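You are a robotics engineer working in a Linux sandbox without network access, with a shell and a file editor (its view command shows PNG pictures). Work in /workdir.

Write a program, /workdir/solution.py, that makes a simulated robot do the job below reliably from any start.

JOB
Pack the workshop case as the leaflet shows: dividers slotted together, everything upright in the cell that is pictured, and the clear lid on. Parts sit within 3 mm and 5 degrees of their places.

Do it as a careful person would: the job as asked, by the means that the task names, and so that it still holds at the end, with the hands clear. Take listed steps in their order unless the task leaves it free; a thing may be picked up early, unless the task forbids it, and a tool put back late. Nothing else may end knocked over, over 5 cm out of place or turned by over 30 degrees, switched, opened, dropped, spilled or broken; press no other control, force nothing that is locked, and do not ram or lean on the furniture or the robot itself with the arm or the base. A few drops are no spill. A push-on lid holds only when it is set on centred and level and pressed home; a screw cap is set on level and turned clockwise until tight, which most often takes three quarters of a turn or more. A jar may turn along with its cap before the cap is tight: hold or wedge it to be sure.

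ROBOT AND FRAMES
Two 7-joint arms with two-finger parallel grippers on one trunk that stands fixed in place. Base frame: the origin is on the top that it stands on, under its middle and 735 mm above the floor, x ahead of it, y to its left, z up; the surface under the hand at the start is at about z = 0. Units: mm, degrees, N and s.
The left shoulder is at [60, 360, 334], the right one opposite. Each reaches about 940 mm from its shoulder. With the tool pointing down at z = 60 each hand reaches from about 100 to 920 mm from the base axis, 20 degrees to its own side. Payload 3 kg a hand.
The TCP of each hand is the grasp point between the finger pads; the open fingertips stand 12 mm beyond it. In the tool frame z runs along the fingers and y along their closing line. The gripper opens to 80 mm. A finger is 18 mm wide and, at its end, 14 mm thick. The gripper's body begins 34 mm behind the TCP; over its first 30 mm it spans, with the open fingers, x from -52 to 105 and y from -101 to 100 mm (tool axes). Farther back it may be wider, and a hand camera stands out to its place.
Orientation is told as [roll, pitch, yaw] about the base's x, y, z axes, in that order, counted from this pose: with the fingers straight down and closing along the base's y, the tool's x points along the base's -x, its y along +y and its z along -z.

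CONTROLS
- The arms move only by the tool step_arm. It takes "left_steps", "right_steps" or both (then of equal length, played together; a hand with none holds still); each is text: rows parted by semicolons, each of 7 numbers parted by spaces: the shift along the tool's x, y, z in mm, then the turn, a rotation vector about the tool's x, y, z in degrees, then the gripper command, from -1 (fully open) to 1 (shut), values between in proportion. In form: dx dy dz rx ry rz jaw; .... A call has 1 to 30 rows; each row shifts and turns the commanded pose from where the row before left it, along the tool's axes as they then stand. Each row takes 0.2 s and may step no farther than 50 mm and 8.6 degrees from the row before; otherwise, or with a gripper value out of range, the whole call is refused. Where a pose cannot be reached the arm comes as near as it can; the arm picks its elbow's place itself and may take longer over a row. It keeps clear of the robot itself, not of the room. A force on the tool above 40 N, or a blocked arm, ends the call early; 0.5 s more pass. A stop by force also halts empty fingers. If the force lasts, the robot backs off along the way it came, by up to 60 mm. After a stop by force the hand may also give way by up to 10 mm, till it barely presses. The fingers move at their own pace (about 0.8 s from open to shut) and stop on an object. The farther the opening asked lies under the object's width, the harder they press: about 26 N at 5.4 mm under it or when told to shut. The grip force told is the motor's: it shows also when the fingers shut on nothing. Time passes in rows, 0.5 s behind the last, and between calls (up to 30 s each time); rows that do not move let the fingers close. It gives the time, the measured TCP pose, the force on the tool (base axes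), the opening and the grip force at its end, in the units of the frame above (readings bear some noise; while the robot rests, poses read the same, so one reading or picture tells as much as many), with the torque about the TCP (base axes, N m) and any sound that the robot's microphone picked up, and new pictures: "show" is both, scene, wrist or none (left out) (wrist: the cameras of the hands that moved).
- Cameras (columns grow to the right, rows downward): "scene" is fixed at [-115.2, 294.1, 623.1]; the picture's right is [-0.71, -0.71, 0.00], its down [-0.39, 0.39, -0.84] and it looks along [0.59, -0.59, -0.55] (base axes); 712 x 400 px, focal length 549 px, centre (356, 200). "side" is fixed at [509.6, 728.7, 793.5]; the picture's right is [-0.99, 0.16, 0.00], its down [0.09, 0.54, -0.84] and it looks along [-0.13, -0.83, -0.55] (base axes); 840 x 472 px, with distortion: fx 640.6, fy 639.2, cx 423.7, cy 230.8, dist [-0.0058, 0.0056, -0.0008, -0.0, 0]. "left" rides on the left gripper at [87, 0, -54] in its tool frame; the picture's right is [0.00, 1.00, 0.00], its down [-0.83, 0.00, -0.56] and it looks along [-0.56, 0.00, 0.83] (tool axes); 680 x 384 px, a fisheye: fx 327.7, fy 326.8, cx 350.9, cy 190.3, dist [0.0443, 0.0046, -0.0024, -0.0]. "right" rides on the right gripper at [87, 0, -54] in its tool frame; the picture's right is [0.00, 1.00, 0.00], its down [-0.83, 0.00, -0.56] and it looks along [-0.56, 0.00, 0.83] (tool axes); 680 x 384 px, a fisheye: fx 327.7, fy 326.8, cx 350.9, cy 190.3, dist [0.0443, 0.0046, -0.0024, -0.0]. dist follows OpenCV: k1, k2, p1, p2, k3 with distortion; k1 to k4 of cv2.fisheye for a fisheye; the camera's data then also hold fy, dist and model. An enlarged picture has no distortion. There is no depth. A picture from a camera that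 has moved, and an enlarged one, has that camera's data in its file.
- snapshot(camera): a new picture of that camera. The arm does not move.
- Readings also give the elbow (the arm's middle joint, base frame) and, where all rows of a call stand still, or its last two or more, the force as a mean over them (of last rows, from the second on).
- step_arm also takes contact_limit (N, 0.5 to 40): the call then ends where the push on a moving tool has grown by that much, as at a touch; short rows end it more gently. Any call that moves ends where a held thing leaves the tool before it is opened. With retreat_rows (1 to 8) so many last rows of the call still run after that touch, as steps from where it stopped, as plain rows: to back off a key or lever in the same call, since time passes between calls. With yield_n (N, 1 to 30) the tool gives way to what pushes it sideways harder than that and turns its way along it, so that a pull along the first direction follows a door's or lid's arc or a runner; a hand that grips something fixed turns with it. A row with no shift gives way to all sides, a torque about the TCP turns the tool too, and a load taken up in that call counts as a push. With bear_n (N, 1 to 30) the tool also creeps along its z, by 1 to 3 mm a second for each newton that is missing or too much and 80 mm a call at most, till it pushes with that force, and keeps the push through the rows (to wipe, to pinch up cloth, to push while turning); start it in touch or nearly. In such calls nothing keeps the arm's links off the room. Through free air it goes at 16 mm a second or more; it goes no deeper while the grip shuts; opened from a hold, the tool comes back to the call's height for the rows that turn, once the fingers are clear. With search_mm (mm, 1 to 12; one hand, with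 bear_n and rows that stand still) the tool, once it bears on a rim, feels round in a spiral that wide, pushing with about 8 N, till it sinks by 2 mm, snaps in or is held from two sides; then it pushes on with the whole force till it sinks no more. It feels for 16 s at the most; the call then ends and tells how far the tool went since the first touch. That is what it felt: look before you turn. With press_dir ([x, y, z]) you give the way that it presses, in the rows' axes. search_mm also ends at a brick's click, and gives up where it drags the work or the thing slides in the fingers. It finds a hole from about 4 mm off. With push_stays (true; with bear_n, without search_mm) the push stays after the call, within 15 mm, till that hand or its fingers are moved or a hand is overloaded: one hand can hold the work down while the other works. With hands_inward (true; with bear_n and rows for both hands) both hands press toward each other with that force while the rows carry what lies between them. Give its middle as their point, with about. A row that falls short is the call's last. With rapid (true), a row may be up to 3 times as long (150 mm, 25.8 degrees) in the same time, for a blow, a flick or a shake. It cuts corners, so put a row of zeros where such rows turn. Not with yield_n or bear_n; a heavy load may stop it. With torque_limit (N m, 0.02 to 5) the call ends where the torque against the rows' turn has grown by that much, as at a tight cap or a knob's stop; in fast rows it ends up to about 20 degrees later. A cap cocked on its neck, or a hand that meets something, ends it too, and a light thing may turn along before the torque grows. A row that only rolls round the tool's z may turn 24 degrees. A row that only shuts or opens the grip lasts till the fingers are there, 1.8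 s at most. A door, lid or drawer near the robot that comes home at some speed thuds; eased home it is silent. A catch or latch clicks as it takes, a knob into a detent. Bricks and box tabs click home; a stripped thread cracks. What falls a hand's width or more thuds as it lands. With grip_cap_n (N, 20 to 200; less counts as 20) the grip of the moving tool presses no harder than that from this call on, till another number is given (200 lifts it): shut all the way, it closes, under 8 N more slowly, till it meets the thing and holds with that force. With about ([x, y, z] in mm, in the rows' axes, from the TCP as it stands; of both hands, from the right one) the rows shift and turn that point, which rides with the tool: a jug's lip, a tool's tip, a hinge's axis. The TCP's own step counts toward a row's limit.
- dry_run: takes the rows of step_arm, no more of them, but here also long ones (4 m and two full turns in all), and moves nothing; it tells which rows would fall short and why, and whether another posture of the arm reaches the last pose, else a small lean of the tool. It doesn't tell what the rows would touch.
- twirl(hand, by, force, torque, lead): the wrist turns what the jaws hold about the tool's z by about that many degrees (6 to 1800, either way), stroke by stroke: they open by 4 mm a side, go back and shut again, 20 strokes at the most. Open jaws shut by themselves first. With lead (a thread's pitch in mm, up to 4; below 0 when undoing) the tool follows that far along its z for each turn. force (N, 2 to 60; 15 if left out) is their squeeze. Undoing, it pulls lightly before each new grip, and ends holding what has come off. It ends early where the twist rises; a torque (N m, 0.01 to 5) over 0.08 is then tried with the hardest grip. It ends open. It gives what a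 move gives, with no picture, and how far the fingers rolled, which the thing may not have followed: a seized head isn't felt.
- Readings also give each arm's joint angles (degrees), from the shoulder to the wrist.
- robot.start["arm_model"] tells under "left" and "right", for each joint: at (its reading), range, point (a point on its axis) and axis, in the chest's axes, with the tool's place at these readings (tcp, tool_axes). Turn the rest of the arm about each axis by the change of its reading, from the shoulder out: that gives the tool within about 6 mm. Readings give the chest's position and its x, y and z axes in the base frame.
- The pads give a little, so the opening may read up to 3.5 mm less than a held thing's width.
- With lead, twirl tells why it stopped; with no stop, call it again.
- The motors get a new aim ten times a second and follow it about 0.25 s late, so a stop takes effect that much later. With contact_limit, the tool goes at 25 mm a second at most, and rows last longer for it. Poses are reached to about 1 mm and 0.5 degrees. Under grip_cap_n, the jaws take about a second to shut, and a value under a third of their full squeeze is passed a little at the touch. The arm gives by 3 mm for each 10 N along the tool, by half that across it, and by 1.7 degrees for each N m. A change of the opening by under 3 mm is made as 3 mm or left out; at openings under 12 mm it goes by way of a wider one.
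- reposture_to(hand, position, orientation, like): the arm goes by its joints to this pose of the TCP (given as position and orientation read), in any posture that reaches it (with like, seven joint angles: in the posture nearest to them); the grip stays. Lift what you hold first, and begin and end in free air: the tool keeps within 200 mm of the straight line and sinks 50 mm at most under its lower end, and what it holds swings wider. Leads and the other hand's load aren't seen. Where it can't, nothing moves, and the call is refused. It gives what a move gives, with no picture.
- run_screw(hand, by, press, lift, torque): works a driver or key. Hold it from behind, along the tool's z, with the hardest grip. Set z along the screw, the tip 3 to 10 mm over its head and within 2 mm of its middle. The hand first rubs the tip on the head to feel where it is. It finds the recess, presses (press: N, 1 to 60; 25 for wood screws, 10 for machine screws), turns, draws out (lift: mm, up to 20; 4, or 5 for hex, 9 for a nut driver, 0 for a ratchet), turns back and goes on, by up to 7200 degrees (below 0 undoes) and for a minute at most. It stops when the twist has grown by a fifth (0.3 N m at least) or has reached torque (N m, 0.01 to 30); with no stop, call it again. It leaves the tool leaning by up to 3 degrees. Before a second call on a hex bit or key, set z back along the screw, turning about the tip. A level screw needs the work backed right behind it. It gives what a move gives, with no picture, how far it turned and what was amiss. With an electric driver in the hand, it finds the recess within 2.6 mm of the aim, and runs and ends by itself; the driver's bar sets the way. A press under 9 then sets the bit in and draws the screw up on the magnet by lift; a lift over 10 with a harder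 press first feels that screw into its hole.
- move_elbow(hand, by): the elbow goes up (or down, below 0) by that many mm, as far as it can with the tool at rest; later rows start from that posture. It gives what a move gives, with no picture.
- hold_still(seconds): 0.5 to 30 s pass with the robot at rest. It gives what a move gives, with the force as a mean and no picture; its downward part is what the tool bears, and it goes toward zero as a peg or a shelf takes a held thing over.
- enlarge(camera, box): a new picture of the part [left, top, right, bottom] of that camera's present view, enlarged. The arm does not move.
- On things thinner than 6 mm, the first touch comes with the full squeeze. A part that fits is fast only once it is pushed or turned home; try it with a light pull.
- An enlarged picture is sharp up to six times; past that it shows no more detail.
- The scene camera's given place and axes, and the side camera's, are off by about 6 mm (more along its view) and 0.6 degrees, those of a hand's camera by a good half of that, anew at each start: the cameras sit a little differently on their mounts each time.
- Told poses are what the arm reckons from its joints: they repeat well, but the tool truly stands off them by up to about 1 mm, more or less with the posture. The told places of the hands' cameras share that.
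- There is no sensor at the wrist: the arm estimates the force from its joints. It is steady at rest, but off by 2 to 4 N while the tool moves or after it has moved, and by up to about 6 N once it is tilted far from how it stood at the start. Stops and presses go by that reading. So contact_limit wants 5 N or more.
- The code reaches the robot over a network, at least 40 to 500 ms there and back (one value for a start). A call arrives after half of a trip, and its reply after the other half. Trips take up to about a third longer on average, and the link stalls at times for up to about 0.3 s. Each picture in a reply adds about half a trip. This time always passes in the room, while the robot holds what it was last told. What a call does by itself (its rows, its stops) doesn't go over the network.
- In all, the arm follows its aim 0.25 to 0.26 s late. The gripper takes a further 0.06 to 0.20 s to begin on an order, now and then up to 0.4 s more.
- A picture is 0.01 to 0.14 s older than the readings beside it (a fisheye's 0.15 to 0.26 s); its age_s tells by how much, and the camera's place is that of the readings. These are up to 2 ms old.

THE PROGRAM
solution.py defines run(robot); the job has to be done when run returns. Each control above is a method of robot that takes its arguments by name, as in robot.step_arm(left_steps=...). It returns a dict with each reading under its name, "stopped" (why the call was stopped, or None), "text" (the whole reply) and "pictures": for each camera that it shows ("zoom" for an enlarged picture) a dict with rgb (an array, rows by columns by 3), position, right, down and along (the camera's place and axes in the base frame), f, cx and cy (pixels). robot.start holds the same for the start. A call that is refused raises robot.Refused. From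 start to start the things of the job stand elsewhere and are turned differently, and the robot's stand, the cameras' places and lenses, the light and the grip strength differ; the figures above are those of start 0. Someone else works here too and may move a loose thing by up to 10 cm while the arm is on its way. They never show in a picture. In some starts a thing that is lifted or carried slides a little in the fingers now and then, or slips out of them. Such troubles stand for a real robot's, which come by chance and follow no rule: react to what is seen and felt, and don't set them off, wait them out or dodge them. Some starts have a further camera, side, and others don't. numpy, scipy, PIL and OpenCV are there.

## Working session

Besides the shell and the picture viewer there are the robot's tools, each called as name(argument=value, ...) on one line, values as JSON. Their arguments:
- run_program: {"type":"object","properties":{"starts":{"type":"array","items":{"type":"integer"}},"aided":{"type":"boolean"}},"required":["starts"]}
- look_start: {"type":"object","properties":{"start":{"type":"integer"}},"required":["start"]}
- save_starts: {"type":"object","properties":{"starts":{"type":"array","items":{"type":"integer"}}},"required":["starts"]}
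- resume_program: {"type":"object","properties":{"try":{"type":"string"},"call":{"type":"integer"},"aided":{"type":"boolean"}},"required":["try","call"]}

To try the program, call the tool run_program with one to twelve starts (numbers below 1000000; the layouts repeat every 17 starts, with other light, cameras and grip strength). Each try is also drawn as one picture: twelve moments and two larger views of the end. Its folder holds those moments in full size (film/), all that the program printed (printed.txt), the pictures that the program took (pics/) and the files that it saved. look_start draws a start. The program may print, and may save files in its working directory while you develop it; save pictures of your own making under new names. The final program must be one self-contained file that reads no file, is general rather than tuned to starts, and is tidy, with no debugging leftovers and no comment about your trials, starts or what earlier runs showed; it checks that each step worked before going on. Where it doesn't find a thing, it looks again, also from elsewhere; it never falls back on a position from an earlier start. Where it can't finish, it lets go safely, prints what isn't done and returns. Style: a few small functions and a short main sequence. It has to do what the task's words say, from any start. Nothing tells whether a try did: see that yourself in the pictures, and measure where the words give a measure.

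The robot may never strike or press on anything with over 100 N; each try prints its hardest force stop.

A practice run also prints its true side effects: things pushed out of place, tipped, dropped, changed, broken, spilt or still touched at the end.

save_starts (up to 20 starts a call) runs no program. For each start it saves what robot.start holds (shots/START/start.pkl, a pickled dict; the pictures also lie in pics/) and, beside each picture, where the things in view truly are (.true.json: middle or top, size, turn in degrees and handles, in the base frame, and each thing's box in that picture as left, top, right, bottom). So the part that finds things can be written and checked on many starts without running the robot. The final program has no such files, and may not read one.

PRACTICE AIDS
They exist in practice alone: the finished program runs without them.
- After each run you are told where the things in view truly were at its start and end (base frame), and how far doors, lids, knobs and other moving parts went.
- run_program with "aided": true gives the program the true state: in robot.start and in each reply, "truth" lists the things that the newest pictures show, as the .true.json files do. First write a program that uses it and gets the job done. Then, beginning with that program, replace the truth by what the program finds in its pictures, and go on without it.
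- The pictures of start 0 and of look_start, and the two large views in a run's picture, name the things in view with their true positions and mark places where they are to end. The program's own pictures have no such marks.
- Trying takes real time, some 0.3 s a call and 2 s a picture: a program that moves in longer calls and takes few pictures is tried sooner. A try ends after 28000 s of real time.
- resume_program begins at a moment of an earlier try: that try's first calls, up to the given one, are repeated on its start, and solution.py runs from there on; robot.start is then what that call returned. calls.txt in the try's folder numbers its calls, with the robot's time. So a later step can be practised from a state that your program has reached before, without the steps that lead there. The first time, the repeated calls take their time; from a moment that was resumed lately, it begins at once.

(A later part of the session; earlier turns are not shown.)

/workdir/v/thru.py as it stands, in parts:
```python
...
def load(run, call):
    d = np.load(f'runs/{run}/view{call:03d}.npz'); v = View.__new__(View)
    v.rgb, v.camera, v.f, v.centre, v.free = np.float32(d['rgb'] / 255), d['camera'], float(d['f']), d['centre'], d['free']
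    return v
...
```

```bash
cd /workdir && cat src/1_things.py | sed -n 1,300p
```

```text
"""Pack the workshop case as its leaflet shows.

Lengths are in mm, angles in degrees, poses are 4x4 matrices in the base frame.
Things are found by fitting their outlines to pictures from the hand cameras.
"""
from collections import namedtuple
from copy import copy
from itertools import chain, islice, permutations, product
from operator import itemgetter

import cv2
import numpy as np
from numpy.linalg import inv, norm
from scipy import fft
from scipy.ndimage import gaussian_filter1d
from scipy.optimize import least_squares
from scipy.spatial.transform import Rotation

BOARD = 8           # height of the work board
WALL = -700         # y of the wall to the right
CASE_DEPTH = 28     # from the case's rim down to its floor
PITCH = 56          # from one cell to the next
HANGING = 2.5       # a round part that is seen higher in its cell than this hangs on the edge
CASE_DISTANCE = 285  # nearer to the robot than this, the hands hardly get at the case
WOOD_COLOUR = np.array((1.13, 1.04, .82))    # red, green and blue in a picture without a colour cast
DOWN = np.diag([-1., 1., -1., 1.])
DICE = np.random.default_rng(0)


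class Trouble(Exception):
    """A step did not work."""


# ---------------------------------------------------------------- geometry

def frame(x=0, y=0, z=0, roll=0, lean=0, yaw=0):
    pose = np.eye(4)
    pose[:3, :3] = Rotation.from_euler('xyz', [roll, lean, yaw], degrees=True).as_matrix()
    pose[:3, 3] = x, y, z
    return pose


def figures(pose):
    """The six numbers from which frame() builds this pose."""
    return np.r_[pose[:3, 3], Rotation.from_matrix(pose[:3, :3]).as_euler('xyz', degrees=True)]


def apply(pose, points):
    return points @ np.swapaxes(pose[..., :3, :3], -1, -2) + pose[..., None, :3, 3]


def raised(pose, by):
    return frame(z=by) @ pose


def backed(tool, by):
    """The tool's pose so far back along the steepest line that runs between its fingers."""
    up = np.cross(tool[:3, 1], np.cross((0, 0, 1), tool[:3, 1]))
    return frame(*by * up / norm(up)) @ tool


def slant(pose):
    return np.degrees(np.arccos(np.clip(pose[2, 2], -1, 1)))


QUARTER_TURNS = np.array([frame(0, 0, 0, roll, lean, yaw) for yaw in range(0, 360, 90)
                          for roll, lean in ((0, 0), (90, 0), (180, 0), (270, 0), (0, 90), (0, 270))])


# ---------------------------------------------------------------- things

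def line(start, end, normal, count):
    """Points of an edge, each with the direction that leads off the thing's face."""
    share = (np.arange(count)[:, None] + .5) / count
    return np.c_[(1 - share) * start + share * end, np.tile(normal, (count, 1))]


def rectangle(length, width, x=0, z=0, out=1, spacing=3):
    a, b = length / 2, width / 2
    along, across = max(3, int(length / spacing)), max(3, int(width / spacing))
    keep = min(a - 1.5, a * .95), max(b - 1.5, b * .5)
    return np.vstack([edge for s in (-1, 1) for edge in (
        line((x - keep[0], s * b, z), (x + keep[0], s * b, z), (0, s * out, 0), along),
        line((x + s * a, -keep[1], z), (x + s * a, keep[1], z), (s * out, 0, 0), across))])


def circle(diameter, out=1, start=0, end=360):
    angle = np.radians(np.arange(start + 3, end, 6))
    radial = np.c_[np.cos(angle), np.sin(angle), 0 * angle]
    return np.c_[radial * diameter / 2, radial * out]


def surface(size, drum=False):
    """A skin all over a box or a drum.

    Each row: a point, its outward direction times its share, and how it shows the thing's own colour and white.
    """
    faces = []
    for axis, side in product(range(3), (-1, 1)):
        ticks = [(np.arange(n) + .5) / n - .5 for n in np.maximum(np.array(size) // 5, 2)]
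        ticks[axis] = side / 2
        spots = np.stack(np.meshgrid(*ticks), -1).reshape(-1, 3)
        normals = np.tile(np.eye(3)[axis] * side * np.prod(size) / size[axis] / len(spots), (len(spots), 1))
        if drum and axis < 2:
            angle = np.pi / 2 * (axis + 1 - side + spots[:, 1 - axis])
            spots[:, :2] = np.c_[np.cos(angle), np.sin(angle)] / 2
            normals[:, :2] = spots[:, :2] * norm(normals[0]) * np.pi / 2
        face = np.c_[(spots - (0, 0, .5)) * size, normals / 2000, np.tile((1, 0), (len(spots), 1))]
        faces.append(face[norm(spots[:, :2], axis=1) < (.51 if drum else 1)])
    return np.vstack(faces)


def seam(edges, weight=1):
    """A skin along the edges of a level face: just inside it has the thing's colour, just outside it has not."""
    return np.vstack([np.c_[edges[:, :3] + out * edges[:, 3:],
                            np.tile((0, 0, weight / len(edges), colour, 0), (len(edges), 1))]
                      for out, colour in ((-1.3, 1), (1.3, -1.15))])


def hue(degrees, saturation):
    """A tint: turns a picture into a map in which faces of this colour are bright."""
    def tint(rgb):
        h, s, v = cv2.split(cv2.cvtColor(rgb, cv2.COLOR_RGB2HSV))
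        off = np.abs((h - degrees + 180) % 360 - 180)
        return v * np.clip(2 - off / 14, 0, 1) * np.clip(5 * s / saturation - 3, 0, 1)
    return tint


def blend(*weights):
    return lambda rgb: rgb @ np.float32(weights)


def brightness(rgb):
    return rgb.max(-1)


WOOD, GREEN = blend(1, .3, -.3), hue(147, .68)


class Thing:
    """A rigid thing. Its pose is the middle of its top, with x along its length.

    tint, edges: how it is found when it stands upright; skin: how it is found when it has fallen.
    symmetry: the least turn after which it is the same again.
    blocks: its solid parts as (x, y, length, width, top, corner radius, slope).
    offsets, depths, turns: where along it, how far down and in which directions it may be gripped.
    """
    pose = place = flat = None
    astray = False      # it has fallen, or is not known to stand upright
    sheet = False       # it is so low that the fingertips have to go down to what it lies on
    poise = .01         # how much it speaks for a pose that the right side is up

    def __init__(self, name, size, tint, edges, symmetry, skin=None, blocks=None, offsets=(0,), depths=(12,)):
        self.name, self.size, self.tint, self.edges, self.skin = name, size, tint, edges, skin
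        self.symmetry, self.round, self.coloured = symmetry, symmetry < 90, symmetry <= 90
        self.blocks = blocks or [(0, 0, *size[:2], 0, size[0] / 2 * self.round, 0)]
        self.width, self.thin, self.small = self.blocks[0][3], min(size) == 3, size[0] < 60
        self.offsets, self.depths = offsets, depths
        self.turns = np.arange(0, 360, min(symmetry, 90) if self.small else 180)
        self.whole, self.shift = self, frame()

    def corners(self, margin=0):
        """The corners of the top, in the thing's own frame."""
        return np.array([(x * (self.size[0] / 2 + margin), y * (self.size[1] / 2 + margin), self.edges[:, 2].min())
                         for x, y in product((-1, 1), repeat=2)])

    def box(self, pose):
        """What cannot be seen through when the thing has this pose: the pose of its middle, and its size."""
        height = -self.blocks[-1][4] or self.size[2]
        return pose @ frame(z=-height / 2), (*self.blocks[0][2:4], height)

    def at(self, pose):
        """This thing as it would be at another pose."""
        other = copy(self)
        other.pose = pose
        return other

    def extent(self, turn):
        """Its size along the axes of a frame that is turned against it."""
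        axes = np.abs(turn[:3, :3].T)
        if self.round:
            axes[:, :2] = norm(axes[:, :2], axis=1, keepdims=True) / 2
        return (axes @ self.size).round(1)

    def stand_in(self, turn, offsets, depths):
        """An upright box that stands for this thing with another side up, to plan a grip with."""
        size = self.extent(turn)
        other = Thing(self.name, size, self.tint, rectangle(*size[:2]), 360, None, None, offsets, depths)
        other.whole, other.shift = self.whole, frame(z=-self.size[2] / 2) @ turn @ frame(z=size[2] / 2)
        other.small, other.sheet, other.turns = False, self.thin and slant(turn) > 45, np.array([0, 180])
        return other if self.pose is None else other.at(self.pose @ other.shift)


def cell(column, row, top):
    """A pose in the case: columns count from the left, row 1 is the far one, -1 the near one."""
    return frame((column - 1.5) * PITCH, row * PITCH / 2, top - CASE_DEPTH)


def make_case():
    rim = np.vstack([rectangle(232.9, 120.8), rectangle(221, 109, out=-1)])
    walls = [wall for s in (-1, 1) for wall in (
        (0, s * 59.5, 241, 10, 0, 0, 0), (s * 115.5, 0, 10, 129, 0, 0, 0))]
    return Thing('case', (241, 129, 34), WOOD, rim, 180, None, walls + [(0, 0, 241, 129, -CASE_DEPTH, 0, 0)])


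def make_divider(name, length, notches, notched_edge, offsets):
    """notched_edge is 1 where the notches are cut into the top edge, -1 where into the bottom edge."""
    def outline(width, count):
        return [edge for s in (-1, 1) for edge in (
            line((-length / 2, s * width / 2, 0), (length / 2, s * width / 2, 0), (0, s, 0), 24),
            line((s * length / 2, 1 - width / 2, 0), (s * length / 2, width / 2 - 1, 0), (s, 0, 0), count))]

    sides, gaps = rectangle(length, 3), notches if notched_edge > 0 else ()
    edges = [sides[[all(abs(x - gap) > 4 for gap in gaps) for x in sides[:, 0]]]]
    for s in (-1, 1):
        edges.append(line((s * length / 2, -.8, 0), (s * length / 2, .8, 0), (s, 0, 0), 9))
        edges += [line((x - s * 2.1, -.8, -1.2), (x - s * 2.1, .8, -1.2), (s, 0, 0), 3) for x in gaps]
    divider = Thing(name, (length, 3, 28), WOOD, np.vstack(edges), 180, seam(np.vstack(outline(3, 4)), .75),
                    None, offsets, (16,))
    cuts = [line((x - s * 1.7, 2 * notched_edge, 0), (x - s * 1.7, 13 * notched_edge, 0), (s, 0, 0), 3 // len(notches))
            for x, s in product(notches, (-1, 1))]
    divider.flat = divider.stand_in(frame(roll=90), np.arange(length / 2 - 6, 30, -4), (3,))
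    divider.flat.skin, divider.flat.turns = seam(np.vstack(outline(28, 10) + cuts)), np.array([0])
    return divider


def make_cube(name, tint):
    return Thing(name, (50, 50, 46), tint, rectangle(49.6, 49.6), 90, surface((50, 50, 46)), None, (0, 8, -8), (14, 9))


def make_tub(name, tint):
    skin = surface((50, 50, 45), drum=True)
    skin[skin[:, 2] < -9, 6:] = 0, .6
    return Thing(name, (50, 50, 45), tint, circle(49.3), 15, skin, depths=(14, 9))


def make_roll(name, tint):
    edges, skin = np.vstack([circle(49.1), circle(28.6, out=-1)[::2]]), surface((50, 50, 22), drum=True)
    skin[norm(skin[:, :2], axis=1) < 14, 6] = -1
    skin[skin[:, 5] == 0, 6:] = .7
    return Thing(name, (50, 50, 22), tint, edges, 15, skin, depths=(8,))


def make_timer():
    across = np.array([np.cos(np.radians(198)), np.sin(np.radians(198)), 0])
    dial = np.vstack([circle(40), circle(33.4, -1, 96, 192), line((0, 5, 0), (0, 15, 0), (-1, 0, 0), 15),
                      line(5 * across, 15 * across, np.cross(across, (0, 0, 1)), 15)])
    skin = surface((50, 50, 40))
    skin[norm(skin[:, :3], axis=1) < 20, 6:] = 0, 1
    return Thing('timer', (50, 50, 40), blend(0, .5, .5), dial, 360, skin, None, (0, 8, -8), (12, 9))


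def make_lid():
    outline = np.vstack([rectangle(79.4, 13.4, spacing=1.5), rectangle(241, 129, z=-24, out=-1, spacing=5)])
    handle, feet = surface((80, 14, 24)), np.pad(list(product((-120, 120), (-64, 64), (-57,))), ((0, 0), (0, 5)))
    lid = Thing('lid', (241, 129, 57), blend(0, -.3, -.7), outline, 180, np.vstack([handle[handle[:, 5] >= 0], feet]),
                [(0, 0, 80, 14, 0, 0, 0), (0, 0, 241, 129, -24, 0, 0)], (0, 14, 28), (18,))
    lid.poise = .6
    return lid


def make_parts():
    """What goes into the case, in the leaflet's order, each with its place in the case."""
    plan = [
        (make_divider('long divider', 226, (-PITCH, 0, PITCH), 1, (28, -28)), frame()),
        *[(make_divider('short divider', 114, (0,), -1, (24, 30, -28)), frame(x, yaw=90)) for x in (-PITCH, 0, PITCH)],
        (make_cube('pink cube', hue(318, .3)), cell(0, 1, 46)),
        (make_cube('yellow cube', hue(57, .65)), cell(1, 1, 46)),
        (make_cube('green cube', GREEN), cell(2, 1, 46)),
        (make_cube('blue cube', hue(223, .72)), cell(3, 1, 46)),
        (make_tub('pin tub', hue(26, .66)), cell(0, -1, 45)),
        (make_timer(), cell(1, -1, 40)),
        (make_roll('red roll', hue(0, .58)), cell(2, -1, 22)),
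        (make_tub('magnet tub', hue(262, .42)), cell(3, -1, 45)),
        (make_roll('green roll', GREEN), cell(2, -1, 44)),
        (make_lid(), frame(z=49))]
    for part, place in plan:
        part.place = place
    return [part for part, _ in plan]


def make_leaflet():
    """The leaflet leans back from its foot, whose middle is its pose; x leads away from the robot."""
    slope, edges = np.tan(np.radians(70)), []
    for inset, out in ((0, 1), (7, -1), (9, 1)):    # the paper's edge and both sides of a printed line
        edges.append(line((inset / slope, -200, inset), (inset / slope, 200, inset), (-out, 0, 0), 50))
        for z, s in product((25, 55, 85), (-1, 1)):
            y = s * (210 - inset)
            edges.append(line((z / slope - 6, y, z), (z / slope + 6, y, z), (0, s * out, 0), 8))
    return Thing('leaflet', (0, 420, -BOARD), blend(1, .5, -.5), np.vstack(edges), 360, None,
                 [(51, 0, 102, 420, 140, 0, slope), (152, 0, 100, 420, 280, 0, 0)])


def make_room():
    """What never moves: the wall, the right arm's pedestal and the workplace next to this one."""
    room = Thing('room', (0, 0, 0), None, None, 360, None, [
        (400, 0, 1000, 1600, BOARD, 0, 0), (400, WALL - 100, 1000, 200, 2000, 0, 0),
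        (60, -360, 204, 204, 500, 102, 0), (400, 213, 500, 400, 115, 0, 0)])
    room.pose = frame()
    return room
```

```bash
cd /workdir && python3 v/jumps.py 063 064; for a in "064_start5 494 508" "063_start0 524 538" "063_start1 587 600"; do echo == $a; python3 - $a <<'E'
import pickle,sys
C=pickle.load(open(f'runs/{sys.argv[1]}/calls.pkl','rb'))
for i in range(int(sys.argv[2]),min(int(sys.argv[3]),len(C))+1):
    n,k,r=C[i-1]
    if n!='step_arm':
        print(i,n); continue
    s='left' if k.get('left_steps') else 'right'
    rows=k.get(s+'_steps','').split(';')
    print(i,s,len(rows),rows[0],'|',r[s+'_position'],r[s+'_orientation'],'F',r[s+'_wrist_force'],'T',r[s+'_ft_torque'],'gap',r[s+'_finger_gap'], r.get('stopped'), [l[:100] for l in r['text'].split('\n') if 'sound' in l])
E
done
```

```text
063_start0 yellow not [ 2. -2.] yaw +0 tilt 0 (527..535) put_in left lid gap 14.0 yaw 
063_start0 pin tub [ 4. -1.] yaw -6 tilt 0 (527..535) put_in left lid gap 14.0 yaw 
063_start0 magnet tub [-4.  1.] yaw -2 tilt 0 (527..535) put_in left lid gap 14.0 yaw 
063_start0 calls 538 truth
063_start1 green stic [-1. -4.] yaw -8 tilt 0 (590..598) put_in left lid gap 14.0 yaw 
063_start1 calls 601 truth
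063_start18 calls 560 truth
063_start2 calls 529 truth
063_start3 calls 508 truth
063_start4 calls 506 truth
063_start5 calls 501 truth
063_start7 calls 563 truth
064_start1 red sticke [-4.  2.] yaw +8 tilt 0 (598..607) put_in left lid gap 14.0 yaw 
064_start1 green stic [1. 4.] yaw -33 tilt 8 (598..607) put_in left lid gap 14.0 yaw 
064_start1 calls 667 truth
064_start2 calls 477 truth
064_start21 calls 495 truth
064_start3 calls 508 truth
064_start5 pink note  [-4. -1.] yaw +1 tilt 0 (497..505) put_in left lid gap 14.0 yaw 
064_start5 pin tub [-4. -2.] yaw -5 tilt 0 (497..505) put_in left lid gap 14.0 yaw 
064_start5 magnet tub [ 4. -4.] yaw +1 tilt 0 (497..505) put_in left lid gap 14.0 yaw 
064_start5 green stic [ 4. -1.] yaw +7 tilt 0 (497..505) put_in left lid gap 14.0 yaw 
064_start5 calls 508 truth
064_start8 calls 485 truth
== 064_start5 494 508
494 hold_still
495 enlarge
496 hold_still
497 enlarge
498 left 1 -1.603 -0.234 4.363 -0.311 0.394 0.156 1.000 | [288.5, -374.2, 100.0] [-0.1, 24.4, 90.7] F [-0.4, -0.4, -2.1] T [0.22, -0.14, 0.04] gap 14.0 None []
499 left 5 -1.177 0.073 2.681 0.011 -0.061 -0.041 1.000 | [288.3, -374.9, 87.7] [0.0, 24.1, 90.8] F [-0.3, -0.4, -1.7] T [0.02, -0.27, 0.13] gap 14.0 stopped in row 5 (left hand): the force on the tool changed by as much as was asked; the commanded pose now lies on the row's line, as far along as the tool got []
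500 left 16 -0.525 -0.000 1.174 0.000 0.000 0.000 1.000 | [288.2, -374.2, 87.2] [-0.1, 24.0, 91.3] F [0.8, -2.0, -3.4] T [0.27, -0.32, 0.27] gap 14.0 None []
501 left 1 0.000 0.000 0.000 0.000 0.000 0.000 0.475 | [287.8, -374.7, 87.3] [-0.1, 24.0, 90.7] F [-0.7, 0.0, 0.8] T [0.04, -0.2, 0.06] gap 21.0 None []
502 hold_still
503 left 2 10.168 -0.040 -22.839 0.000 0.000 0.000 0.475 | [287.7, -375.1, 138.2] [-0.1, 24.0, 90.7] F [-0.9, 0.9, -0.1] T [0.07, -0.19, 0.02] gap 21.0 None []
504 hold_still
505 enlarge
506 left 1 0.895 -0.004 -2.010 0.000 0.000 0.000 0.475 | [287.8, -375.0, 139.7] [-0.1, 24.0, 90.7] F [-1.0, 0.7, -0.1] T [-0.09, -0.23, -0.1] gap 21.0 None []
507 right 1 0.000 0.000 0.000 0.000 0.000 0.000 0.650 | [419.8, -541.2, 450.2] [0.1, -0.2, -0.1] F [0.0, 1.1, -0.5] T [-0.17, -0.01, 0.09] gap 13.4 None []
508 left 29 0.122 -0.000 -0.274 0.000 0.000 0.000 0.475 | [398.3, 250.5, 360.0] [-0.1, 0.0, -89.8] F [-0.6, -0.5, -0.7] T [0.03, -0.04, 0.06] gap 21.0 None []
== 063_start0 524 538
524 hold_still
525 enlarge
526 hold_still
527 enlarge
528 left 1 -1.910 -0.123 3.440 -0.131 -0.209 -0.230 1.000 | [303.8, -370.7, 100.0] [0.2, 24.1, 89.5] F [-1.1, 1.0, -0.6] T [-0.04, -0.14, -0.1] gap 14.0 None []
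529 left 5 -1.315 0.004 2.637 0.037 0.018 -0.010 1.000 | [303.7, -369.9, 87.0] [0.1, 24.2, 89.8] F [1.2, 1.2, 3.3] T [0.06, 0.08, -0.15] gap 14.0 None []
530 left 16 -0.527 -0.002 1.173 0.000 0.000 0.000 1.000 | [304.9, -369.6, 84.7] [0.0, 24.5, 89.2] F [2.8, -0.1, -0.8] T [-0.29, -0.1, -0.36] gap 14.0 None []
531 left 1 0.000 0.000 0.000 0.000 0.000 0.000 0.475 | [303.5, -369.2, 85.6] [0.0, 24.5, 89.7] F [0.4, 1.5, 1.0] T [-0.2, -0.08, -0.08] gap 21.0 None []
532 hold_still
533 left 2 10.367 0.000 -22.749 0.000 0.000 0.000 0.475 | [304.5, -369.6, 134.9] [0.0, 24.5, 89.7] F [-0.6, 0.3, 1.1] T [-0.19, -0.11, -0.06] gap 21.0 None []
534 hold_still
535 enlarge
536 left 1 1.866 0.000 -4.095 0.000 0.000 0.000 0.475 | [303.4, -369.7, 140.4] [0.0, 24.5, 89.7] F [-0.2, 0.4, 0.5] T [-0.09, -0.12, -0.16] gap 21.0 None []
537 right 1 0.000 0.000 0.000 0.000 0.000 0.000 0.650 | [420.3, -540.1, 449.9] [-0.3, 0.3, -0.1] F [-1.0, 0.3, 2.1] T [-0.03, -0.04, 0.12] gap 13.6 None []
538 left 29 0.000 0.000 0.000 0.000 0.000 0.000 0.475 | [399.4, 249.8, 362.9] [0.1, 0.2, -89.9] F [-0.4, 0.4, 2.0] T [-0.11, -0.07, -0.05] gap 21.0 None []
== 063_start1 587 600
587 hold_still
588 enlarge
589 hold_still
590 enlarge
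591 left 1 -0.316 -0.354 4.308 0.003 0.006 0.215 1.000 | [270.1, -366.3, 100.0] [0.3, 19.5, 90.8] F [0.7, -0.9, 1.8] T [0.19, 0.19, -0.22] gap 14.0 None []
592 left 6 -0.918 0.010 2.357 0.034 0.001 -0.058 1.000 | [270.2, -366.8, 88.0] [0.3, 19.5, 91.4] F [-1.9, 0.1, 0.2] T [0.09, -0.15, -0.18] gap 14.0 stopped in row 6 (left hand): the force on the tool changed by as much as was asked; the commanded pose now lies on the row's line, as far along as the tool got []
593 left 16 -0.429 -0.006 1.212 0.000 0.000 0.000 1.000 | [270.2, -366.7, 87.1] [0.2, 19.7, 91.3] F [-2.0, 0.1, 0.9] T [-0.01, -0.15, -0.07] gap 14.0 None []
594 left 1 0.000 0.000 0.000 0.000 0.000 0.000 0.475 | [270.2, -366.9, 88.2] [0.2, 19.7, 91.3] F [-1.5, 0.5, 2.5] T [-0.01, -0.09, -0.12] gap 21.0 None []
595 hold_still
596 left 2 8.427 0.082 -23.537 0.000 0.000 0.000 0.475 | [270.4, -365.6, 138.0] [0.2, 19.7, 91.3] F [-0.9, -0.3, 1.9] T [0.1, 0.04, -0.21] gap 21.0 None []
597 hold_still
598 enlarge
599 left 1 0.742 0.007 -2.071 0.000 0.000 0.000 0.475 | [270.5, -365.9, 140.1] [0.2, 19.7, 91.3] F [-1.9, -0.1, 2.5] T [0.14, -0.07, -0.21] gap 21.0 None []
600 right 1 0.000 0.000 0.000 0.000 0.000 0.000 0.650 | [421.0, -541.4, 449.7] [0.1, 0.0, -0.1] F [-1.1, 2.8, -3.5] T [-0.31, -0.39, 0.1] gap 14.0 None []
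```

```bash
cd /workdir && cp solution.py v/test_064.py && cat > solution.py <<'E'
def show(r):
    t = r.get('truth'); t = t['things'] if isinstance(t, dict) else t
    for x in t or []:
        if any(w in x['name'] for w in ('cube', 'tub', 'roll', 'timer', 'case', 'lid')):
            print(x['name'][:14], x['centre'], x['yaw'], x['tilt'], end=' | ')
    print()

def run(robot):
    r = robot.start
    print(r['left_position'], r['left_wrist_force'])
    show(robot.snapshot(camera='left'))
E
sed -n '495,508p' runs/064_start5/calls.txt | cut -c1-200
```

```text
495 750.1 s enlarge
496 751.7 s hold_still
497 751.9 s enlarge
498 753.1 s step_arm
499 755.3 s step_arm
500 759.2 s step_arm
501 760.2 s step_arm
502 761.4 s hold_still
503 762.4 s step_arm
504 763.6 s hold_still
505 763.7 s enlarge
506 764.8 s step_arm
507 765.6 s step_arm
508 772.1 s step_arm
```

resume_program(try="064_start5", call=499, aided=true)

```text
start 5: the program ran to its end; ended at 756 s after 1 calls; force stops 0; side effects: case lid is still touched; picture: runs/065_start5/film.png
truly, at the start (base frame, mm): workshop case middle [290.0, -375.0, 25.0], turned -89.0 degrees; long divider middle [382.0, -208.0, 22.0], turned 1.0 degrees; short divider middle [436.0, -157.0, 22.0], turned 1.0 degrees; short divider middle [435.0, -107.0, 22.0], turned 1.0 degrees; short divider middle [301.0, -159.0, 22.0], turned 1.0 degrees; pink note cube middle [478.0, -551.0, 31.0], turned -89.0 degrees; yellow note cube middle [314.0, -636.0, 31.0], turned -89.0 degrees; green note cube middle [228.0, -556.0, 31.0], turned -89.0 degrees; blue note cube middle [479.0, -633.0, 31.0], turned -89.0 degrees; pin tub middle [396.0, -635.0, 31.0], turned -89.0 degrees; timer middle [313.0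, -554.0, 28.0], turned -89.0 degrees; magnet tub middle [210.0, -108.0, 31.0], turned -89.0 degrees; red sticker roll middle [395.0, -553.0, 19.0], turned -89.0 degrees; green sticker roll middle [229.0, -638.0, 19.0], turned -89.0 degrees; clear lid middle [450.0, -372.0, 37.0], turned -89.0 degrees; blue ink cartridge middle [487.0, 15.0, 60.0], turned -90.0 degrees
truly, at the end (base frame, mm): workshop case middle [288.0, -374.0, 25.0], turned -89.0 degrees; long divider middle [289.0, -374.0, 28.0], turned -89.0 degrees; short divider middle [288.0, -318.0, 28.0], turned 1.0 degrees; short divider middle [289.0, -374.0, 28.0], turned 1.0 degrees; short divider middle [289.0, -430.0, 28.0], turned 1.0 degrees; pink note cube middle [315.0, -289.0, 37.0], turned -89.0 degrees; yellow note cube middle [316.0, -345.0, 37.0], turned -179.0 degrees; green note cube middle [316.0, -402.0, 37.0], turned -89.0 degrees; blue note cube middle [318.0, -458.0, 37.0], turned 91.0 degrees; pin tub middle [260.0, -291.0, 37.0], turned -133.0 degrees; timer middle [258.0, -346.0, 34.0], turned -89.0 degrees; magnet tub middle [262.0, -458.0, 37.0], turned -92.0 degrees; red sticker roll middle [262.0, -403.0, 25.0], turned -164.0 degrees; green sticker roll middle [259.0, -403.0, 47.0], turned -105.0 degrees; clear lid middle [289.0, -375.0, 63.0], turned -89.0 degrees; green work board middle [350.0, -373.0, 9.0], turned -89.0 degrees
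[288.6, -375.0, 87.8] [-0.3, -0.4, -1.7]
workshop case [288.0, -374.0, 25.0] -89.0 0 | pink note cube [315.0, -289.0, 37.0] -89.0 0 | yellow note cu [316.0, -345.0, 37.0] -179.0 0 | green note cub [316.0, -402.0, 37.0] -89.0 0 | blue note cube [318.0, -458.0, 37.0] 91.0 0 | pin tub [260.0, -291.0, 37.0] -133.0 0 | timer [258.0, -346.0, 34.0] -89.0 0 | magnet tub [262.0, -458.0, 37.0] -92.0 0 | red sticker ro [262.0, -403.0, 25.0] -164.0 0 | green sticker  [259.0, -403.0, 47.0] -105.0 0 | clear lid [289.0, -375.0, 63.0] -89.0 0 |
```

resume_program(try="064_start5", call=500, aided=true)

```text
start 5: the program ran to its end; ended at 759 s after 1 calls; force stops 0; side effects: case lid is still touched; picture: runs/066_start5/film.png
truly, at the start (base frame, mm): workshop case middle [290.0, -375.0, 25.0], turned -89.0 degrees; long divider middle [382.0, -208.0, 22.0], turned 1.0 degrees; short divider middle [436.0, -157.0, 22.0], turned 1.0 degrees; short divider middle [435.0, -107.0, 22.0], turned 1.0 degrees; short divider middle [301.0, -159.0, 22.0], turned 1.0 degrees; pink note cube middle [478.0, -551.0, 31.0], turned -89.0 degrees; yellow note cube middle [314.0, -636.0, 31.0], turned -89.0 degrees; green note cube middle [228.0, -556.0, 31.0], turned -89.0 degrees; blue note cube middle [479.0, -633.0, 31.0], turned -89.0 degrees; pin tub middle [396.0, -635.0, 31.0], turned -89.0 degrees; timer middle [313.0, -554.0, 28.0], turned -89.0 degrees; magnet tub middle [210.0, -108.0, 31.0], turned -89.0 degrees; red sticker roll middle [395.0, -553.0, 19.0], turned -89.0 degrees; green sticker roll middle [229.0, -638.0, 19.0], turned -89.0 degrees; clear lid middle [450.0, -372.0, 37.0], turned -89.0 degrees; blue ink cartridge middle [487.0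, 15.0, 60.0], turned -90.0 degrees
truly, at the end (base frame, mm): workshop case middle [289.0, -373.0, 25.0], turned -88.0 degrees; long divider middle [289.0, -373.0, 28.0], turned -88.0 degrees; short divider middle [289.0, -374.0, 28.0], turned 2.0 degrees; short divider middle [291.0, -429.0, 28.0], turned 2.0 degrees; pink note cube middle [312.0, -289.0, 37.0], turned -88.0 degrees; yellow note cube middle [315.0, -345.0, 37.0], turned -179.0 degrees; green note cube middle [318.0, -401.0, 37.0], turned -87.0 degrees; blue note cube middle [321.0, -456.0, 37.0], turned 92.0 degrees; pin tub middle [257.0, -292.0, 37.0], turned -138.0 degrees; timer middle [259.0, -346.0, 34.0], turned -87.0 degrees; magnet tub middle [267.0, -461.0, 37.0], turned -91.0 degrees; red sticker roll middle [261.0, -404.0, 25.0], turned -162.0 degrees; green sticker roll middle [264.0, -403.0, 47.0], turned -98.0 degrees; clear lid middle [289.0, -373.0, 66.0], turned -88.0 degrees; green work board middle [350.0, -373.0, 9.0], turned -89.0 degrees; workshop case leaflet middle [639.0, -394.0, 133.0], turned -90.0 degrees
[288.6, -374.2, 87.1] [0.8, -2.0, -3.4]
workshop case [289.0, -373.0, 25.0] -88.0 0 | pink note cube [312.0, -289.0, 37.0] -88.0 0 | yellow note cu [315.0, -345.0, 37.0] -179.0 0 | green note cub [318.0, -401.0, 37.0] -87.0 0 | blue note cube [321.0, -456.0, 37.0] 92.0 0 | pin tub [257.0, -292.0, 37.0] -138.0 0 | timer [259.0, -346.0, 34.0] -87.0 0 | magnet tub [267.0, -461.0, 37.0] -91.0 0 | red sticker ro [261.0, -404.0, 25.0] -162.0 0 | green sticker  [264.0, -403.0, 47.0] -98.0 0 | clear lid [289.0, -373.0, 66.0] -88.0 0 | workshop case  [639.0, -394.0, 133.0] -90.0 0 |
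```

```bash
cd /workdir && grep -n "raised(arm.pose, -" src_v*/5_job.py | cut -c1-150; python3 - <<'E'
import glob,pickle,collections
cnt=collections.Counter()
for d in sorted(glob.glob('runs/0[3-6]*'))[-60:]:
    try: C=pickle.load(open(d+'/calls.pkl','rb'))
    except Exception: continue
    for i,(n,k,r) in enumerate(C,1):
        for l in r.get('text','').split('\n'):
            if any(w in l.lower() for w in ('sound','click','thud','heard')): cnt[l[:80], 'end' if i>len(C)-12 else 'mid']+=1
print(cnt)
E
cat > solution.py <<'E'
import numpy as np
def show(r):
    t = r.get('truth'); t = t['things'] if isinstance(t, dict) else t
    for x in t or []:
        if any(w in x['name'] for w in ('pink', 'tub', 'green st', 'case', 'lid')) and 'leaflet' not in x['name']:
            print(x['name'][:6], *map(int,x['centre']), int(x['yaw']), x['tilt'], end=' | ')
    print()

def run(robot):
    for k in range(14):
        s = 1 if k < 7 else -1
        r = robot.step_arm(left_steps=f'{-0.525*s} 0 {1.174*s} 0 0 0 1')
        r = robot.hold_still(seconds=.5)
        print(r['left_position'], r['left_orientation'], r['left_wrist_force'], r['left_ft_torque'])
        show(robot.snapshot(camera='left'))
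E
```

```text
src_v1/5_job.py:235:                arm.move(raised(arm.pose, -6), step=1, contact_limit=limit)
src_v2/5_job.py:350:            arm.move(*[raised(arm.pose, -9)] * 3, arm.pose, step=1.5)
src_v3/5_job.py:399:            arm.move(*[raised(arm.pose, -9)] * 3, arm.pose, step=1.5)
src_v4/5_job.py:412:            arm.move(*[raised(arm.pose, -9)] * 3, arm.pose, step=1.5)
src_v5/5_job.py:412:            arm.move(*[raised(arm.pose, -9)] * 3, arm.pose, step=1.5)
src_v6/5_job.py:412:            arm.move(*[raised(arm.pose, -9)] * 3, arm.pose, step=1.5)
src_v7/5_job.py:412:            arm.move(*[raised(arm.pose, -9)] * 3, arm.pose, step=1.5)
src_v8/5_job.py:431:            arm.move(*[raised(arm.pose, -9)] * 3, arm.pose, step=1.5)
Counter()
```

resume_program(try="064_start5", call=499, aided=true)

```text
start 5: the program ran to its end; ended at 787 s after 42 calls; force stops 0; side effects: case lid is still touched; picture: runs/067_start5/film.png
truly, at the start (base frame, mm): workshop case middle [290.0, -375.0, 25.0], turned -89.0 degrees; long divider middle [382.0, -208.0, 22.0], turned 1.0 degrees; short divider middle [436.0, -157.0, 22.0], turned 1.0 degrees; short divider middle [435.0, -107.0, 22.0], turned 1.0 degrees; short divider middle [301.0, -159.0, 22.0], turned 1.0 degrees; pink note cube middle [478.0, -551.0, 31.0], turned -89.0 degrees; yellow note cube middle [314.0, -636.0, 31.0], turned -89.0 degrees; green note cube middle [228.0, -556.0, 31.0], turned -89.0 degrees; blue note cube middle [479.0, -633.0, 31.0], turned -89.0 degrees; pin tub middle [396.0, -635.0, 31.0], turned -89.0 degrees; timer middle [313.0, -554.0, 28.0], turned -89.0 degrees; magnet tub middle [210.0, -108.0, 31.0], turned -89.0 degrees; red sticker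 roll middle [395.0, -553.0, 19.0], turned -89.0 degrees; green sticker roll middle [229.0, -638.0, 19.0], turned -89.0 degrees; clear lid middle [450.0, -372.0, 37.0], turned -89.0 degrees; blue ink cartridge middle [487.0, 15.0, 60.0], turned -90.0 degrees
truly, at the end (base frame, mm): workshop case middle [288.0, -374.0, 25.0], turned -89.0 degrees; long divider middle [289.0, -374.0, 28.0], turned -89.0 degrees; short divider middle [289.0, -374.0, 28.0], turned 1.0 degrees; short divider middle [289.0, -431.0, 28.0], turned 1.0 degrees; pink note cube middle [315.0, -290.0, 37.0], turned -89.0 degrees; yellow note cube middle [316.0, -346.0, 37.0], turned -179.0 degrees; green note cube middle [316.0, -402.0, 37.0], turned -89.0 degrees; blue note cube middle [318.0, -458.0, 37.0], turned 91.0 degrees; pin tub middle [260.0, -291.0, 37.0], turned -133.0 degrees; timer middle [258.0, -346.0, 34.0], turned -89.0 degrees; magnet tub middle [262.0, -458.0, 37.0], turned -92.0 degrees; red sticker roll middle [259.0, -404.0, 25.0], turned -169.0 degrees; green sticker roll middle [262.0, -404.0, 47.0], turned -96.0 degrees; clear lid middle [288.0, -374.0, 63.0], turned -89.0 degrees; green work board middle [350.0, -373.0, 9.0], turned -89.0 degrees; workshop case leaflet middle [639.0, -394.0, 133.0], turned -90.0 degrees
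et 262 -458 37 -92 0 | green  259 -403 47 -105 0 | clear  288 -375 63 -89 0 | 
[288.5, -375.1, 87.7] [0.0, 24.2, 90.8] [-1.3, 2.6, 11.8] [0.24, -0.13, -0.01]
worksh 288 -375 25 -89 0 | pink n 316 -290 37 -89 0 | pin tu 260 -292 36 -133 0 | magnet 262 -459 36 -92 0 | green  259 -404 47 -105 0 | clear  288 -375 62 -89 0 | 
[288.5, -375.2, 87.7] [0.0, 24.2, 90.8] [-0.3, -0.3, 12.7] [0.24, -0.16, 0.01]
worksh 288 -375 25 -89 0 | pink n 316 -290 37 -89 0 | pin tu 260 -292 36 -133 0 | magnet 262 -459 36 -92 0 | green  262 -404 47 -96 0 | clear  288 -375 62 -89 0 | 
[288.5, -375.2, 87.7] [0.0, 24.2, 90.8] [-0.4, 0.4, 14.5] [0.31, -0.16, 0.02]
worksh 288 -375 25 -89 0 | pink n 316 -290 37 -89 0 | pin tu 260 -292 36 -133 0 | magnet 262 -459 36 -92 0 | green  262 -404 47 -96 0 | clear  288 -375 62 -89 0 | 
[288.5, -375.2, 87.7] [0.0, 24.2, 90.8] [-0.3, -0.2, 12.8] [0.26, -0.19, -0.03]
worksh 288 -375 25 -89 0 | pink n 316 -290 37 -89 0 | pin tu 260 -292 36 -133 0 | magnet 262 -459 36 -92 0 | green  262 -404 47 -96 0 | clear  288 -375 62 -89 0 | 
[288.5, -375.2, 87.7] [0.0, 24.2, 90.8] [-0.2, -0.9, 11.1] [0.23, -0.17, 0.0]
worksh 288 -375 25 -89 0 | pink n 316 -290 37 -89 0 | pin tu 260 -292 36 -133 0 | magnet 262 -459 36 -92 0 | green  262 -404 47 -96 0 | clear  288 -375 62 -89 0 | 
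[288.4, -375.2, 87.7] [0.0, 24.2, 90.8] [0.0, -1.2, 9.4] [0.21, -0.17, -0.04]
worksh 288 -375 25 -89 0 | pink n 316 -290 37 -89 0 | pin tu 260 -292 36 -133 0 | magnet 262 -459 36 -92 0 | green  262 -404 47 -96 0 | clear  288 -375 62 -89 0 | 
[288.4, -375.1, 87.7] [0.0, 24.2, 90.8] [0.4, -2.6, 5.9] [0.19, -0.17, 0.0]
worksh 288 -375 25 -89 0 | pink n 315 -290 37 -89 0 | pin tu 260 -292 37 -133 0 | magnet 262 -459 37 -92 0 | green  262 -404 47 -96 0 | clear  288 -375 63 -89 0 | 
[288.3, -374.7, 87.7] [0.0, 24.2, 90.8] [0.2, -2.4, 4.4] [0.1, -0.17, 0.04]
worksh 288 -374 25 -89 0 | pink n 315 -290 37 -89 0 | pin tu 260 -291 37 -133 0 | magnet 262 -458 37 -92 0 | green  262 -404 47 -96 0 | clear  288 -374 63 -89 0 | 
[288.3, -374.7, 87.7] [0.0, 24.2, 90.8] [-0.4, -0.5, 3.0] [0.06, -0.17, 0.01]
worksh 288 -374 25 -89 0 | pink n 315 -290 37 -89 0 | pin tu 260 -291 37 -133 0 | magnet 262 -458 37 -92 0 | green  262 -404 47 -96 0 | clear  288 -374 63 -89 0 | 
[288.2, -374.8, 87.9] [0.0, 24.1, 90.8] [-0.5, -0.7, -2.2] [0.11, -0.2, 0.01]
worksh 288 -374 25 -89 0 | pink n 315 -290 37 -89 0 | pin tu 260 -291 37 -133 0 | magnet 262 -458 37 -92 0 | green  262 -404 47 -96 0 | clear  288 -374 63 -89 0 |
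```

```bash
cd /workdir && head -12 runs/067_start5/printed.txt; python3 - <<'E'
import pickle
C=pickle.load(open('runs/064_start5/calls.pkl','rb'))
for i in (499,500,501): print(C[i-1][2]['text'][:900]); print()
E
grep -il "click" runs/*/calls.txt runs/*/printed.txt 2>/dev/null | head; grep -h -i "click\|thud" runs/*/log.txt 2>/dev/null | cut -c1-120 | sort | uniq -c | sort -rn | head; python3 - <<'E'
import json,glob
f=sorted(glob.glob('shots/0/pics/*true.json')+glob.glob('shots/0/*true.json'))[0]
t=json.load(open(f)); t=t['things'] if isinstance(t,dict) else t
for x in t:
    if 'lid' in x['name'] or x['name']=='workshop case': print(x)
E
```

```text
[288.4, -374.9, 87.7] [0.0, 24.2, 90.8] [-0.3, -1.2, 2.8] [0.13, -0.21, 0.02]
worksh 288 -374 25 -89 0 | pink n 315 -289 37 -89 0 | pin tu 260 -291 37 -133 0 | magnet 262 -458 37 -92 0 | green  259 -403 47 -105 0 | clear  288 -375 63 -89 0 | 
[288.4, -374.9, 87.7] [0.0, 24.2, 90.8] [-0.6, 0.0, 4.7] [0.13, -0.21, 0.03]
worksh 288 -374 25 -89 0 | pink n 315 -289 37 -89 0 | pin tu 260 -291 37 -133 0 | magnet 262 -458 37 -92 0 | green  259 -403 47 -105 0 | clear  288 -375 63 -89 0 | 
[288.4, -375.0, 87.7] [0.0, 24.2, 90.8] [-0.8, 0.7, 6.5] [0.16, -0.18, 0.01]
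worksh 288 -374 25 -89 0 | pink n 315 -290 37 -89 0 | pin tu 260 -291 37 -133 0 | magnet 262 -458 37 -92 0 | green  259 -403 47 -105 0 | clear  288 -375 63 -89 0 | 
[288.4, -375.0, 87.7] [0.0, 24.2, 90.8] [-0.9, 1.2, 8.2] [0.2, -0.21, -0.02]
worksh 288 -374 25 -89 0 | pink n 316 -290 37 -89 0 | pin tu 260 -291 37 -133 0 | magnet 262 -458 37 -92 0 | green  259 -403 47 -105 0 | clear  288 -375 63 -89 0 | 
[288.5, -375.1, 87.7] [0.0, 24.2, 90.8] [-1.3, 2.6, 11.8] [0.24, -0.13, -0.01]
worksh 288 -375 25 -89 0 | pink n 316 -290 37 -89 0 | pin tu 260 -292 36 -133 0 | magnet 262 -459 36 -92 0 | green  259 -404 47 -105 0 | clear  288 -375 62 -89 0 | 
[288.5, -375.2, 87.7] [0.0, 24.2, 90.8] [-0.3, -0.3, 12.7] [0.24, -0.16, 0.01]
worksh 288 -375 25 -89 0 | pink n 316 -290 37 -89 0 | pin tu 260 -292 36 -133 0 | magnet 262 -459 36 -92 0 | green  262 -404 47 -96 0 | clear  288 -375 62 -89 0 | 
t: 755.3
left_position: [288.3, -374.9, 87.7]
left_orientation: [0.0, 24.1, 90.8]
left_wrist_force: [-0.3, -0.4, -1.7]
left_ft_torque: [0.02, -0.27, 0.13]
left_finger_gap: 14.0
left_finger_force: 23.6
left_joint angles: [35.3, 62.9, 45.2, 85.4, -57.2, 30.1, -168.4]
left_elbow: [276.9, 133.9, 426.0]
right_position: [419.7, -541.2, 450.1]
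right_orientation: [0.1, -0.2, -0.1]
right_wrist_force: [0.1, 1.1, -0.7]
right_ft_torque: [-0.15, 0.01, 0.1]
right_finger_gap: 13.4
right_finger_force: 0.0
right_joint angles: [-17.1, -28.9, -7.8, 129.8, -3.7, 78.7, -23.1]
right_elbow: [-21.1, -347.0, 650.1]
left joints allow a turn about the tool's z of: [40.0, -270.0]
chest position: [-0.0, -0.0, 334.0]
chest axes: [[1.0, 0.0, 0.0], [0.0, 1.0, 0.0], [0.0, 0.0, 1.0]]
stopped in row 5 (left hand): the force on the tool changed by as much as was asked; the commanded pose now lies on the row's line, as far 

t: 759.2
left_position: [288.2, -374.2, 87.2]
left_orientation: [-0.1, 24.0, 91.3]
left_wrist_force: [0.8, -2.0, -3.4]
left_ft_torque: [0.27, -0.32, 0.27]
left_finger_gap: 14.0
left_finger_force: 23.6
left_joint angles: [35.5, 62.7, 44.8, 85.5, -57.3, 30.0, -167.7]
left_elbow: [276.9, 134.2, 426.8]
right_position: [419.8, -541.2, 450.1]
right_orientation: [0.1, -0.2, -0.1]
right_wrist_force: [0.1, 1.0, -0.6]
right_ft_torque: [-0.14, 0.02, 0.11]
right_finger_gap: 13.4
right_finger_force: 0.1
right_joint angles: [-17.1, -28.9, -7.8, 129.8, -3.7, 78.7, -23.1]
right_elbow: [-21.1, -347.0, 650.1]
left joints allow a turn about the tool's z of: [40.0, -270.0]
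chest position: [-0.0, -0.0, 334.0]
chest axes: [[1.0, 0.0, 0.0], [0.0, 1.0, 0.0], [0.0, 0.0, 1.0]]

t: 760.2
left_position: [287.8, -374.7, 87.3]
left_orientation: [-0.1, 24.0, 90.7]
left_wrist_force: [-0.7, 0.0, 0.8]
left_mean force: [-0.15, -0.34, -0.47]
left_ft_torque: [0.04, -0.2, 0.06]
left_finger_gap: 21.0
left_finger_force: 0.0
left_joint angles: [35.5, 62.8, 45.0, 85.4, -57.2, 30.1, -168.3]
left_elbow: [276.9, 134.2, 426.8]
right_position: [419.7, -541.2, 450.2]
right_orientation: [0.1, -0.2, -0.1]
right_wrist_force: [0.1, 1.1, -0.6]
right_mean force: [0.07, 0.99, -0.57]
right_ft_torque: [-0.16, 0.0, 0.1]
right_finger_gap: 13.4
right_finger_force: 0.1
right_joint angles: [-17.1, -28.9, -7.8, 129.8, -3.7, 78.7, -23.1]
right_elbow: [-21.1, -347.0, 650.1]
left joints allow a turn about the tool's z of: [40.0, -270.0]
chest position: [-0.0, -0.0, 334.0]
chest axes: [[1.0, 0.0, 0.0], [0.0, 1.0, 0.0], [0.0, 0.0, 1.0]]

      2    !text call 137 heard: thud
      2    !text call 134 heard: thud
      1    !text call 81 heard: thud
      1    !text call 80 heard: thud
      1    !text call 784 heard: thud
      1    !text call 709 heard: thud
      1    !text call 635 heard: thud
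      1    !text call 617 heard: thud
      1    !text call 552 heard: thud
      1    !text call 54 heard: thud
{'name': 'workshop case', 'centre': [307.0, -370.0, 25.0], 'size': [241.0, 129.0, 34.0], 'yaw': -90.0, 'tilt': 0, 'foot_top_z': [8.0, 42.0], 'box': [9, -170, 151, -58]}
{'name': 'clear lid', 'centre': [467.0, -370.0, 37.0], 'size': [241.0, 129.0, 57.0], 'yaw': -90.0, 'tilt': 0, 'foot_top_z': [8.0, 65.0], 'box': [-33, -113, 175, 79]}
```

```bash
cd /workdir && sed -n 228,240p src_v1/5_job.py; cat > solution.py <<'E'
import numpy as np
def show(r):
    t = r.get('truth'); t = t['things'] if isinstance(t, dict) else t
    for x in t or []:
        if any(w in x['name'] for w in ('pink', 'tub', 'green st', 'case', 'lid')) and 'leaflet' not in x['name']:
            print(x['name'][:6], *map(int,x['centre']), int(x['yaw']), x['tilt'], end=' | ')
    print()

def run(robot):
    for s in (8, 4, 4, 3, -10, -9, -5, -5):
        r = robot.step_arm(left_steps=';'.join([f'{-0.408*np.sign(s)} 0 {.913*np.sign(s)} 0 0 0 1'] * abs(s)))
        print([l for l in r['text'].split('\n') if 'heard' in l or 'stopped' in l])
        r = robot.hold_still(seconds=.5)
        print(s, r['left_position'], r['left_wrist_force'], r['left_ft_torque'])
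        show(robot.snapshot(camera='left'))
E
```

```text
            seat = self.case.pose @ place
            if slot_in(arm, seat) if part.width < 5 else lower_in(arm, seat, drop):
                break
        else:
            raise Trouble(f'the {part.name} does not go in')
        if part.name == 'lid':
            for limit in (10, 10, 10):
                arm.move(raised(arm.pose, -6), step=1, contact_limit=limit)
                note('press', figures(inv(seat) @ arm.pose @ arm.grip), arm.robot.hold_still(seconds=.5)[arm.side + '_wrist_force'])
        arm.release()
        part.pose = self.case.pose @ place
        self.packed.append(part)
        if len(self.packed) == 4:
```

resume_program(try="064_start5", call=499, aided=true)

```text
start 5: the program ran to its end; ended at 782 s after 24 calls; force stops 0; side effects: case lid is still touched; picture: runs/068_start5/film.png
truly, at the start (base frame, mm): workshop case middle [290.0, -375.0, 25.0], turned -89.0 degrees; long divider middle [382.0, -208.0, 22.0], turned 1.0 degrees; short divider middle [436.0, -157.0, 22.0], turned 1.0 degrees; short divider middle [435.0, -107.0, 22.0], turned 1.0 degrees; short divider middle [301.0, -159.0, 22.0], turned 1.0 degrees; pink note cube middle [478.0, -551.0, 31.0], turned -89.0 degrees; yellow note cube middle [314.0, -636.0, 31.0], turned -89.0 degrees; green note cube middle [228.0, -556.0, 31.0], turned -89.0 degrees; blue note cube middle [479.0, -633.0, 31.0], turned -89.0 degrees; pin tub middle [396.0, -635.0, 31.0], turned -89.0 degrees; timer middle [313.0, -554.0, 28.0], turned -89.0 degrees; magnet tub middle [210.0, -108.0, 31.0], turned -89.0 degrees; red sticker roll middle [395.0, -553.0, 19.0], turned -89.0 degrees; green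 sticker roll middle [229.0, -638.0, 19.0], turned -89.0 degrees; clear lid middle [450.0, -372.0, 37.0], turned -89.0 degrees; blue ink cartridge middle [487.0, 15.0, 60.0], turned -90.0 degrees
truly, at the end (base frame, mm): workshop case middle [288.0, -374.0, 25.0], turned -89.0 degrees; long divider middle [288.0, -374.0, 28.0], turned -89.0 degrees; short divider middle [288.0, -373.0, 28.0], turned 1.0 degrees; short divider middle [289.0, -430.0, 28.0], turned 1.0 degrees; pink note cube middle [315.0, -289.0, 37.0], turned -89.0 degrees; yellow note cube middle [316.0, -345.0, 37.0], turned -179.0 degrees; green note cube middle [316.0, -401.0, 37.0], turned -89.0 degrees; blue note cube middle [318.0, -457.0, 37.0], turned 91.0 degrees; pin tub middle [260.0, -291.0, 37.0], turned -133.0 degrees; timer middle [258.0, -345.0, 34.0], turned -89.0 degrees; magnet tub middle [262.0, -458.0, 37.0], turned -92.0 degrees; red sticker roll middle [261.0, -402.0, 25.0], turned -164.0 degrees; green sticker roll middle [259.0, -403.0, 47.0], turned -105.0 degrees; clear lid middle [288.0, -373.0, 78.0], turned -89.0 degrees; green work board middle [350.0, -373.0, 9.0], turned -89.0 degrees; workshop case leaflet middle [639.0, -394.0, 133.0], turned -90.0 degrees
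[]
8 [288.4, -375.0, 87.7] [-0.5, 0.7, 11.6] [0.32, -0.17, 0.01]
worksh 288 -374 25 -89 0 | pink n 315 -290 37 -89 0 | pin tu 260 -291 36 -133 0 | magnet 262 -458 36 -92 0 | green  259 -403 47 -105 0 | clear  288 -375 62 -89 0 | 
[]
4 [288.5, -375.2, 87.7] [-1.2, 3.2, 18.5] [0.36, -0.15, 0.01]
worksh 288 -375 25 -89 0 | pink n 315 -290 37 -89 0 | pin tu 260 -291 36 -133 0 | magnet 262 -458 36 -92 0 | green  259 -403 47 -105 0 | clear  288 -375 62 -89 0 | 
[]
4 [288.5, -375.5, 87.6] [-1.8, 6.0, 25.3] [0.3, -0.1, 0.02]
worksh 288 -375 25 -89 0 | pink n 316 -290 37 -89 0 | pin tu 260 -292 36 -133 0 | magnet 262 -459 36 -92 0 | green  260 -404 47 -105 0 | clear  288 -375 62 -89 0 | 
[]
3 [288.9, -376.5, 82.2] [-1.2, 3.3, 20.4] [0.21, -0.18, 0.06]
worksh 288 -375 25 -89 0 | pink n 316 -290 37 -89 0 | pin tu 260 -292 36 -133 0 | magnet 262 -459 36 -92 0 | green  260 -404 47 -105 0 | clear  289 -375 62 -89 0 | 
[]
-10 [288.4, -375.5, 82.3] [-0.3, -2.3, 4.2] [0.0, -0.28, 0.12]
worksh 288 -375 25 -89 0 | pink n 316 -290 37 -89 0 | pin tu 260 -292 37 -133 0 | magnet 262 -459 37 -92 0 | green  260 -404 47 -105 0 | clear  289 -375 63 -89 0 | 
[]
-9 [287.6, -374.5, 87.9] [-1.2, -0.5, -3.2] [0.16, -0.21, -0.01]
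worksh 288 -374 25 -89 0 | pink n 315 -289 37 -89 0 | pin tu 260 -291 37 -133 0 | magnet 262 -458 37 -92 0 | green  259 -403 47 -105 0 | clear  288 -373 68 -89 0 | 
[]
-5 [288.4, -374.6, 92.3] [-1.3, -0.4, -3.4] [0.08, -0.35, 0.09]
worksh 288 -374 25 -89 0 | pink n 315 -289 37 -89 0 | pin tu 260 -291 37 -133 0 | magnet 262 -458 37 -92 0 | green  259 -403 47 -105 0 | clear  288 -374 73 -89 0 | 
[]
-5 [287.8, -374.4, 97.4] [-1.3, -0.4, -3.5] [-0.05, -0.36, 0.03]
worksh 288 -374 25 -89 0 | pink n 315 -289 37 -89 0 | pin tu 260 -291 37 -133 0 | magnet 262 -458 37 -92 0 | green  259 -403 47 -105 0 | clear  288 -373 77 -89 0 |
```

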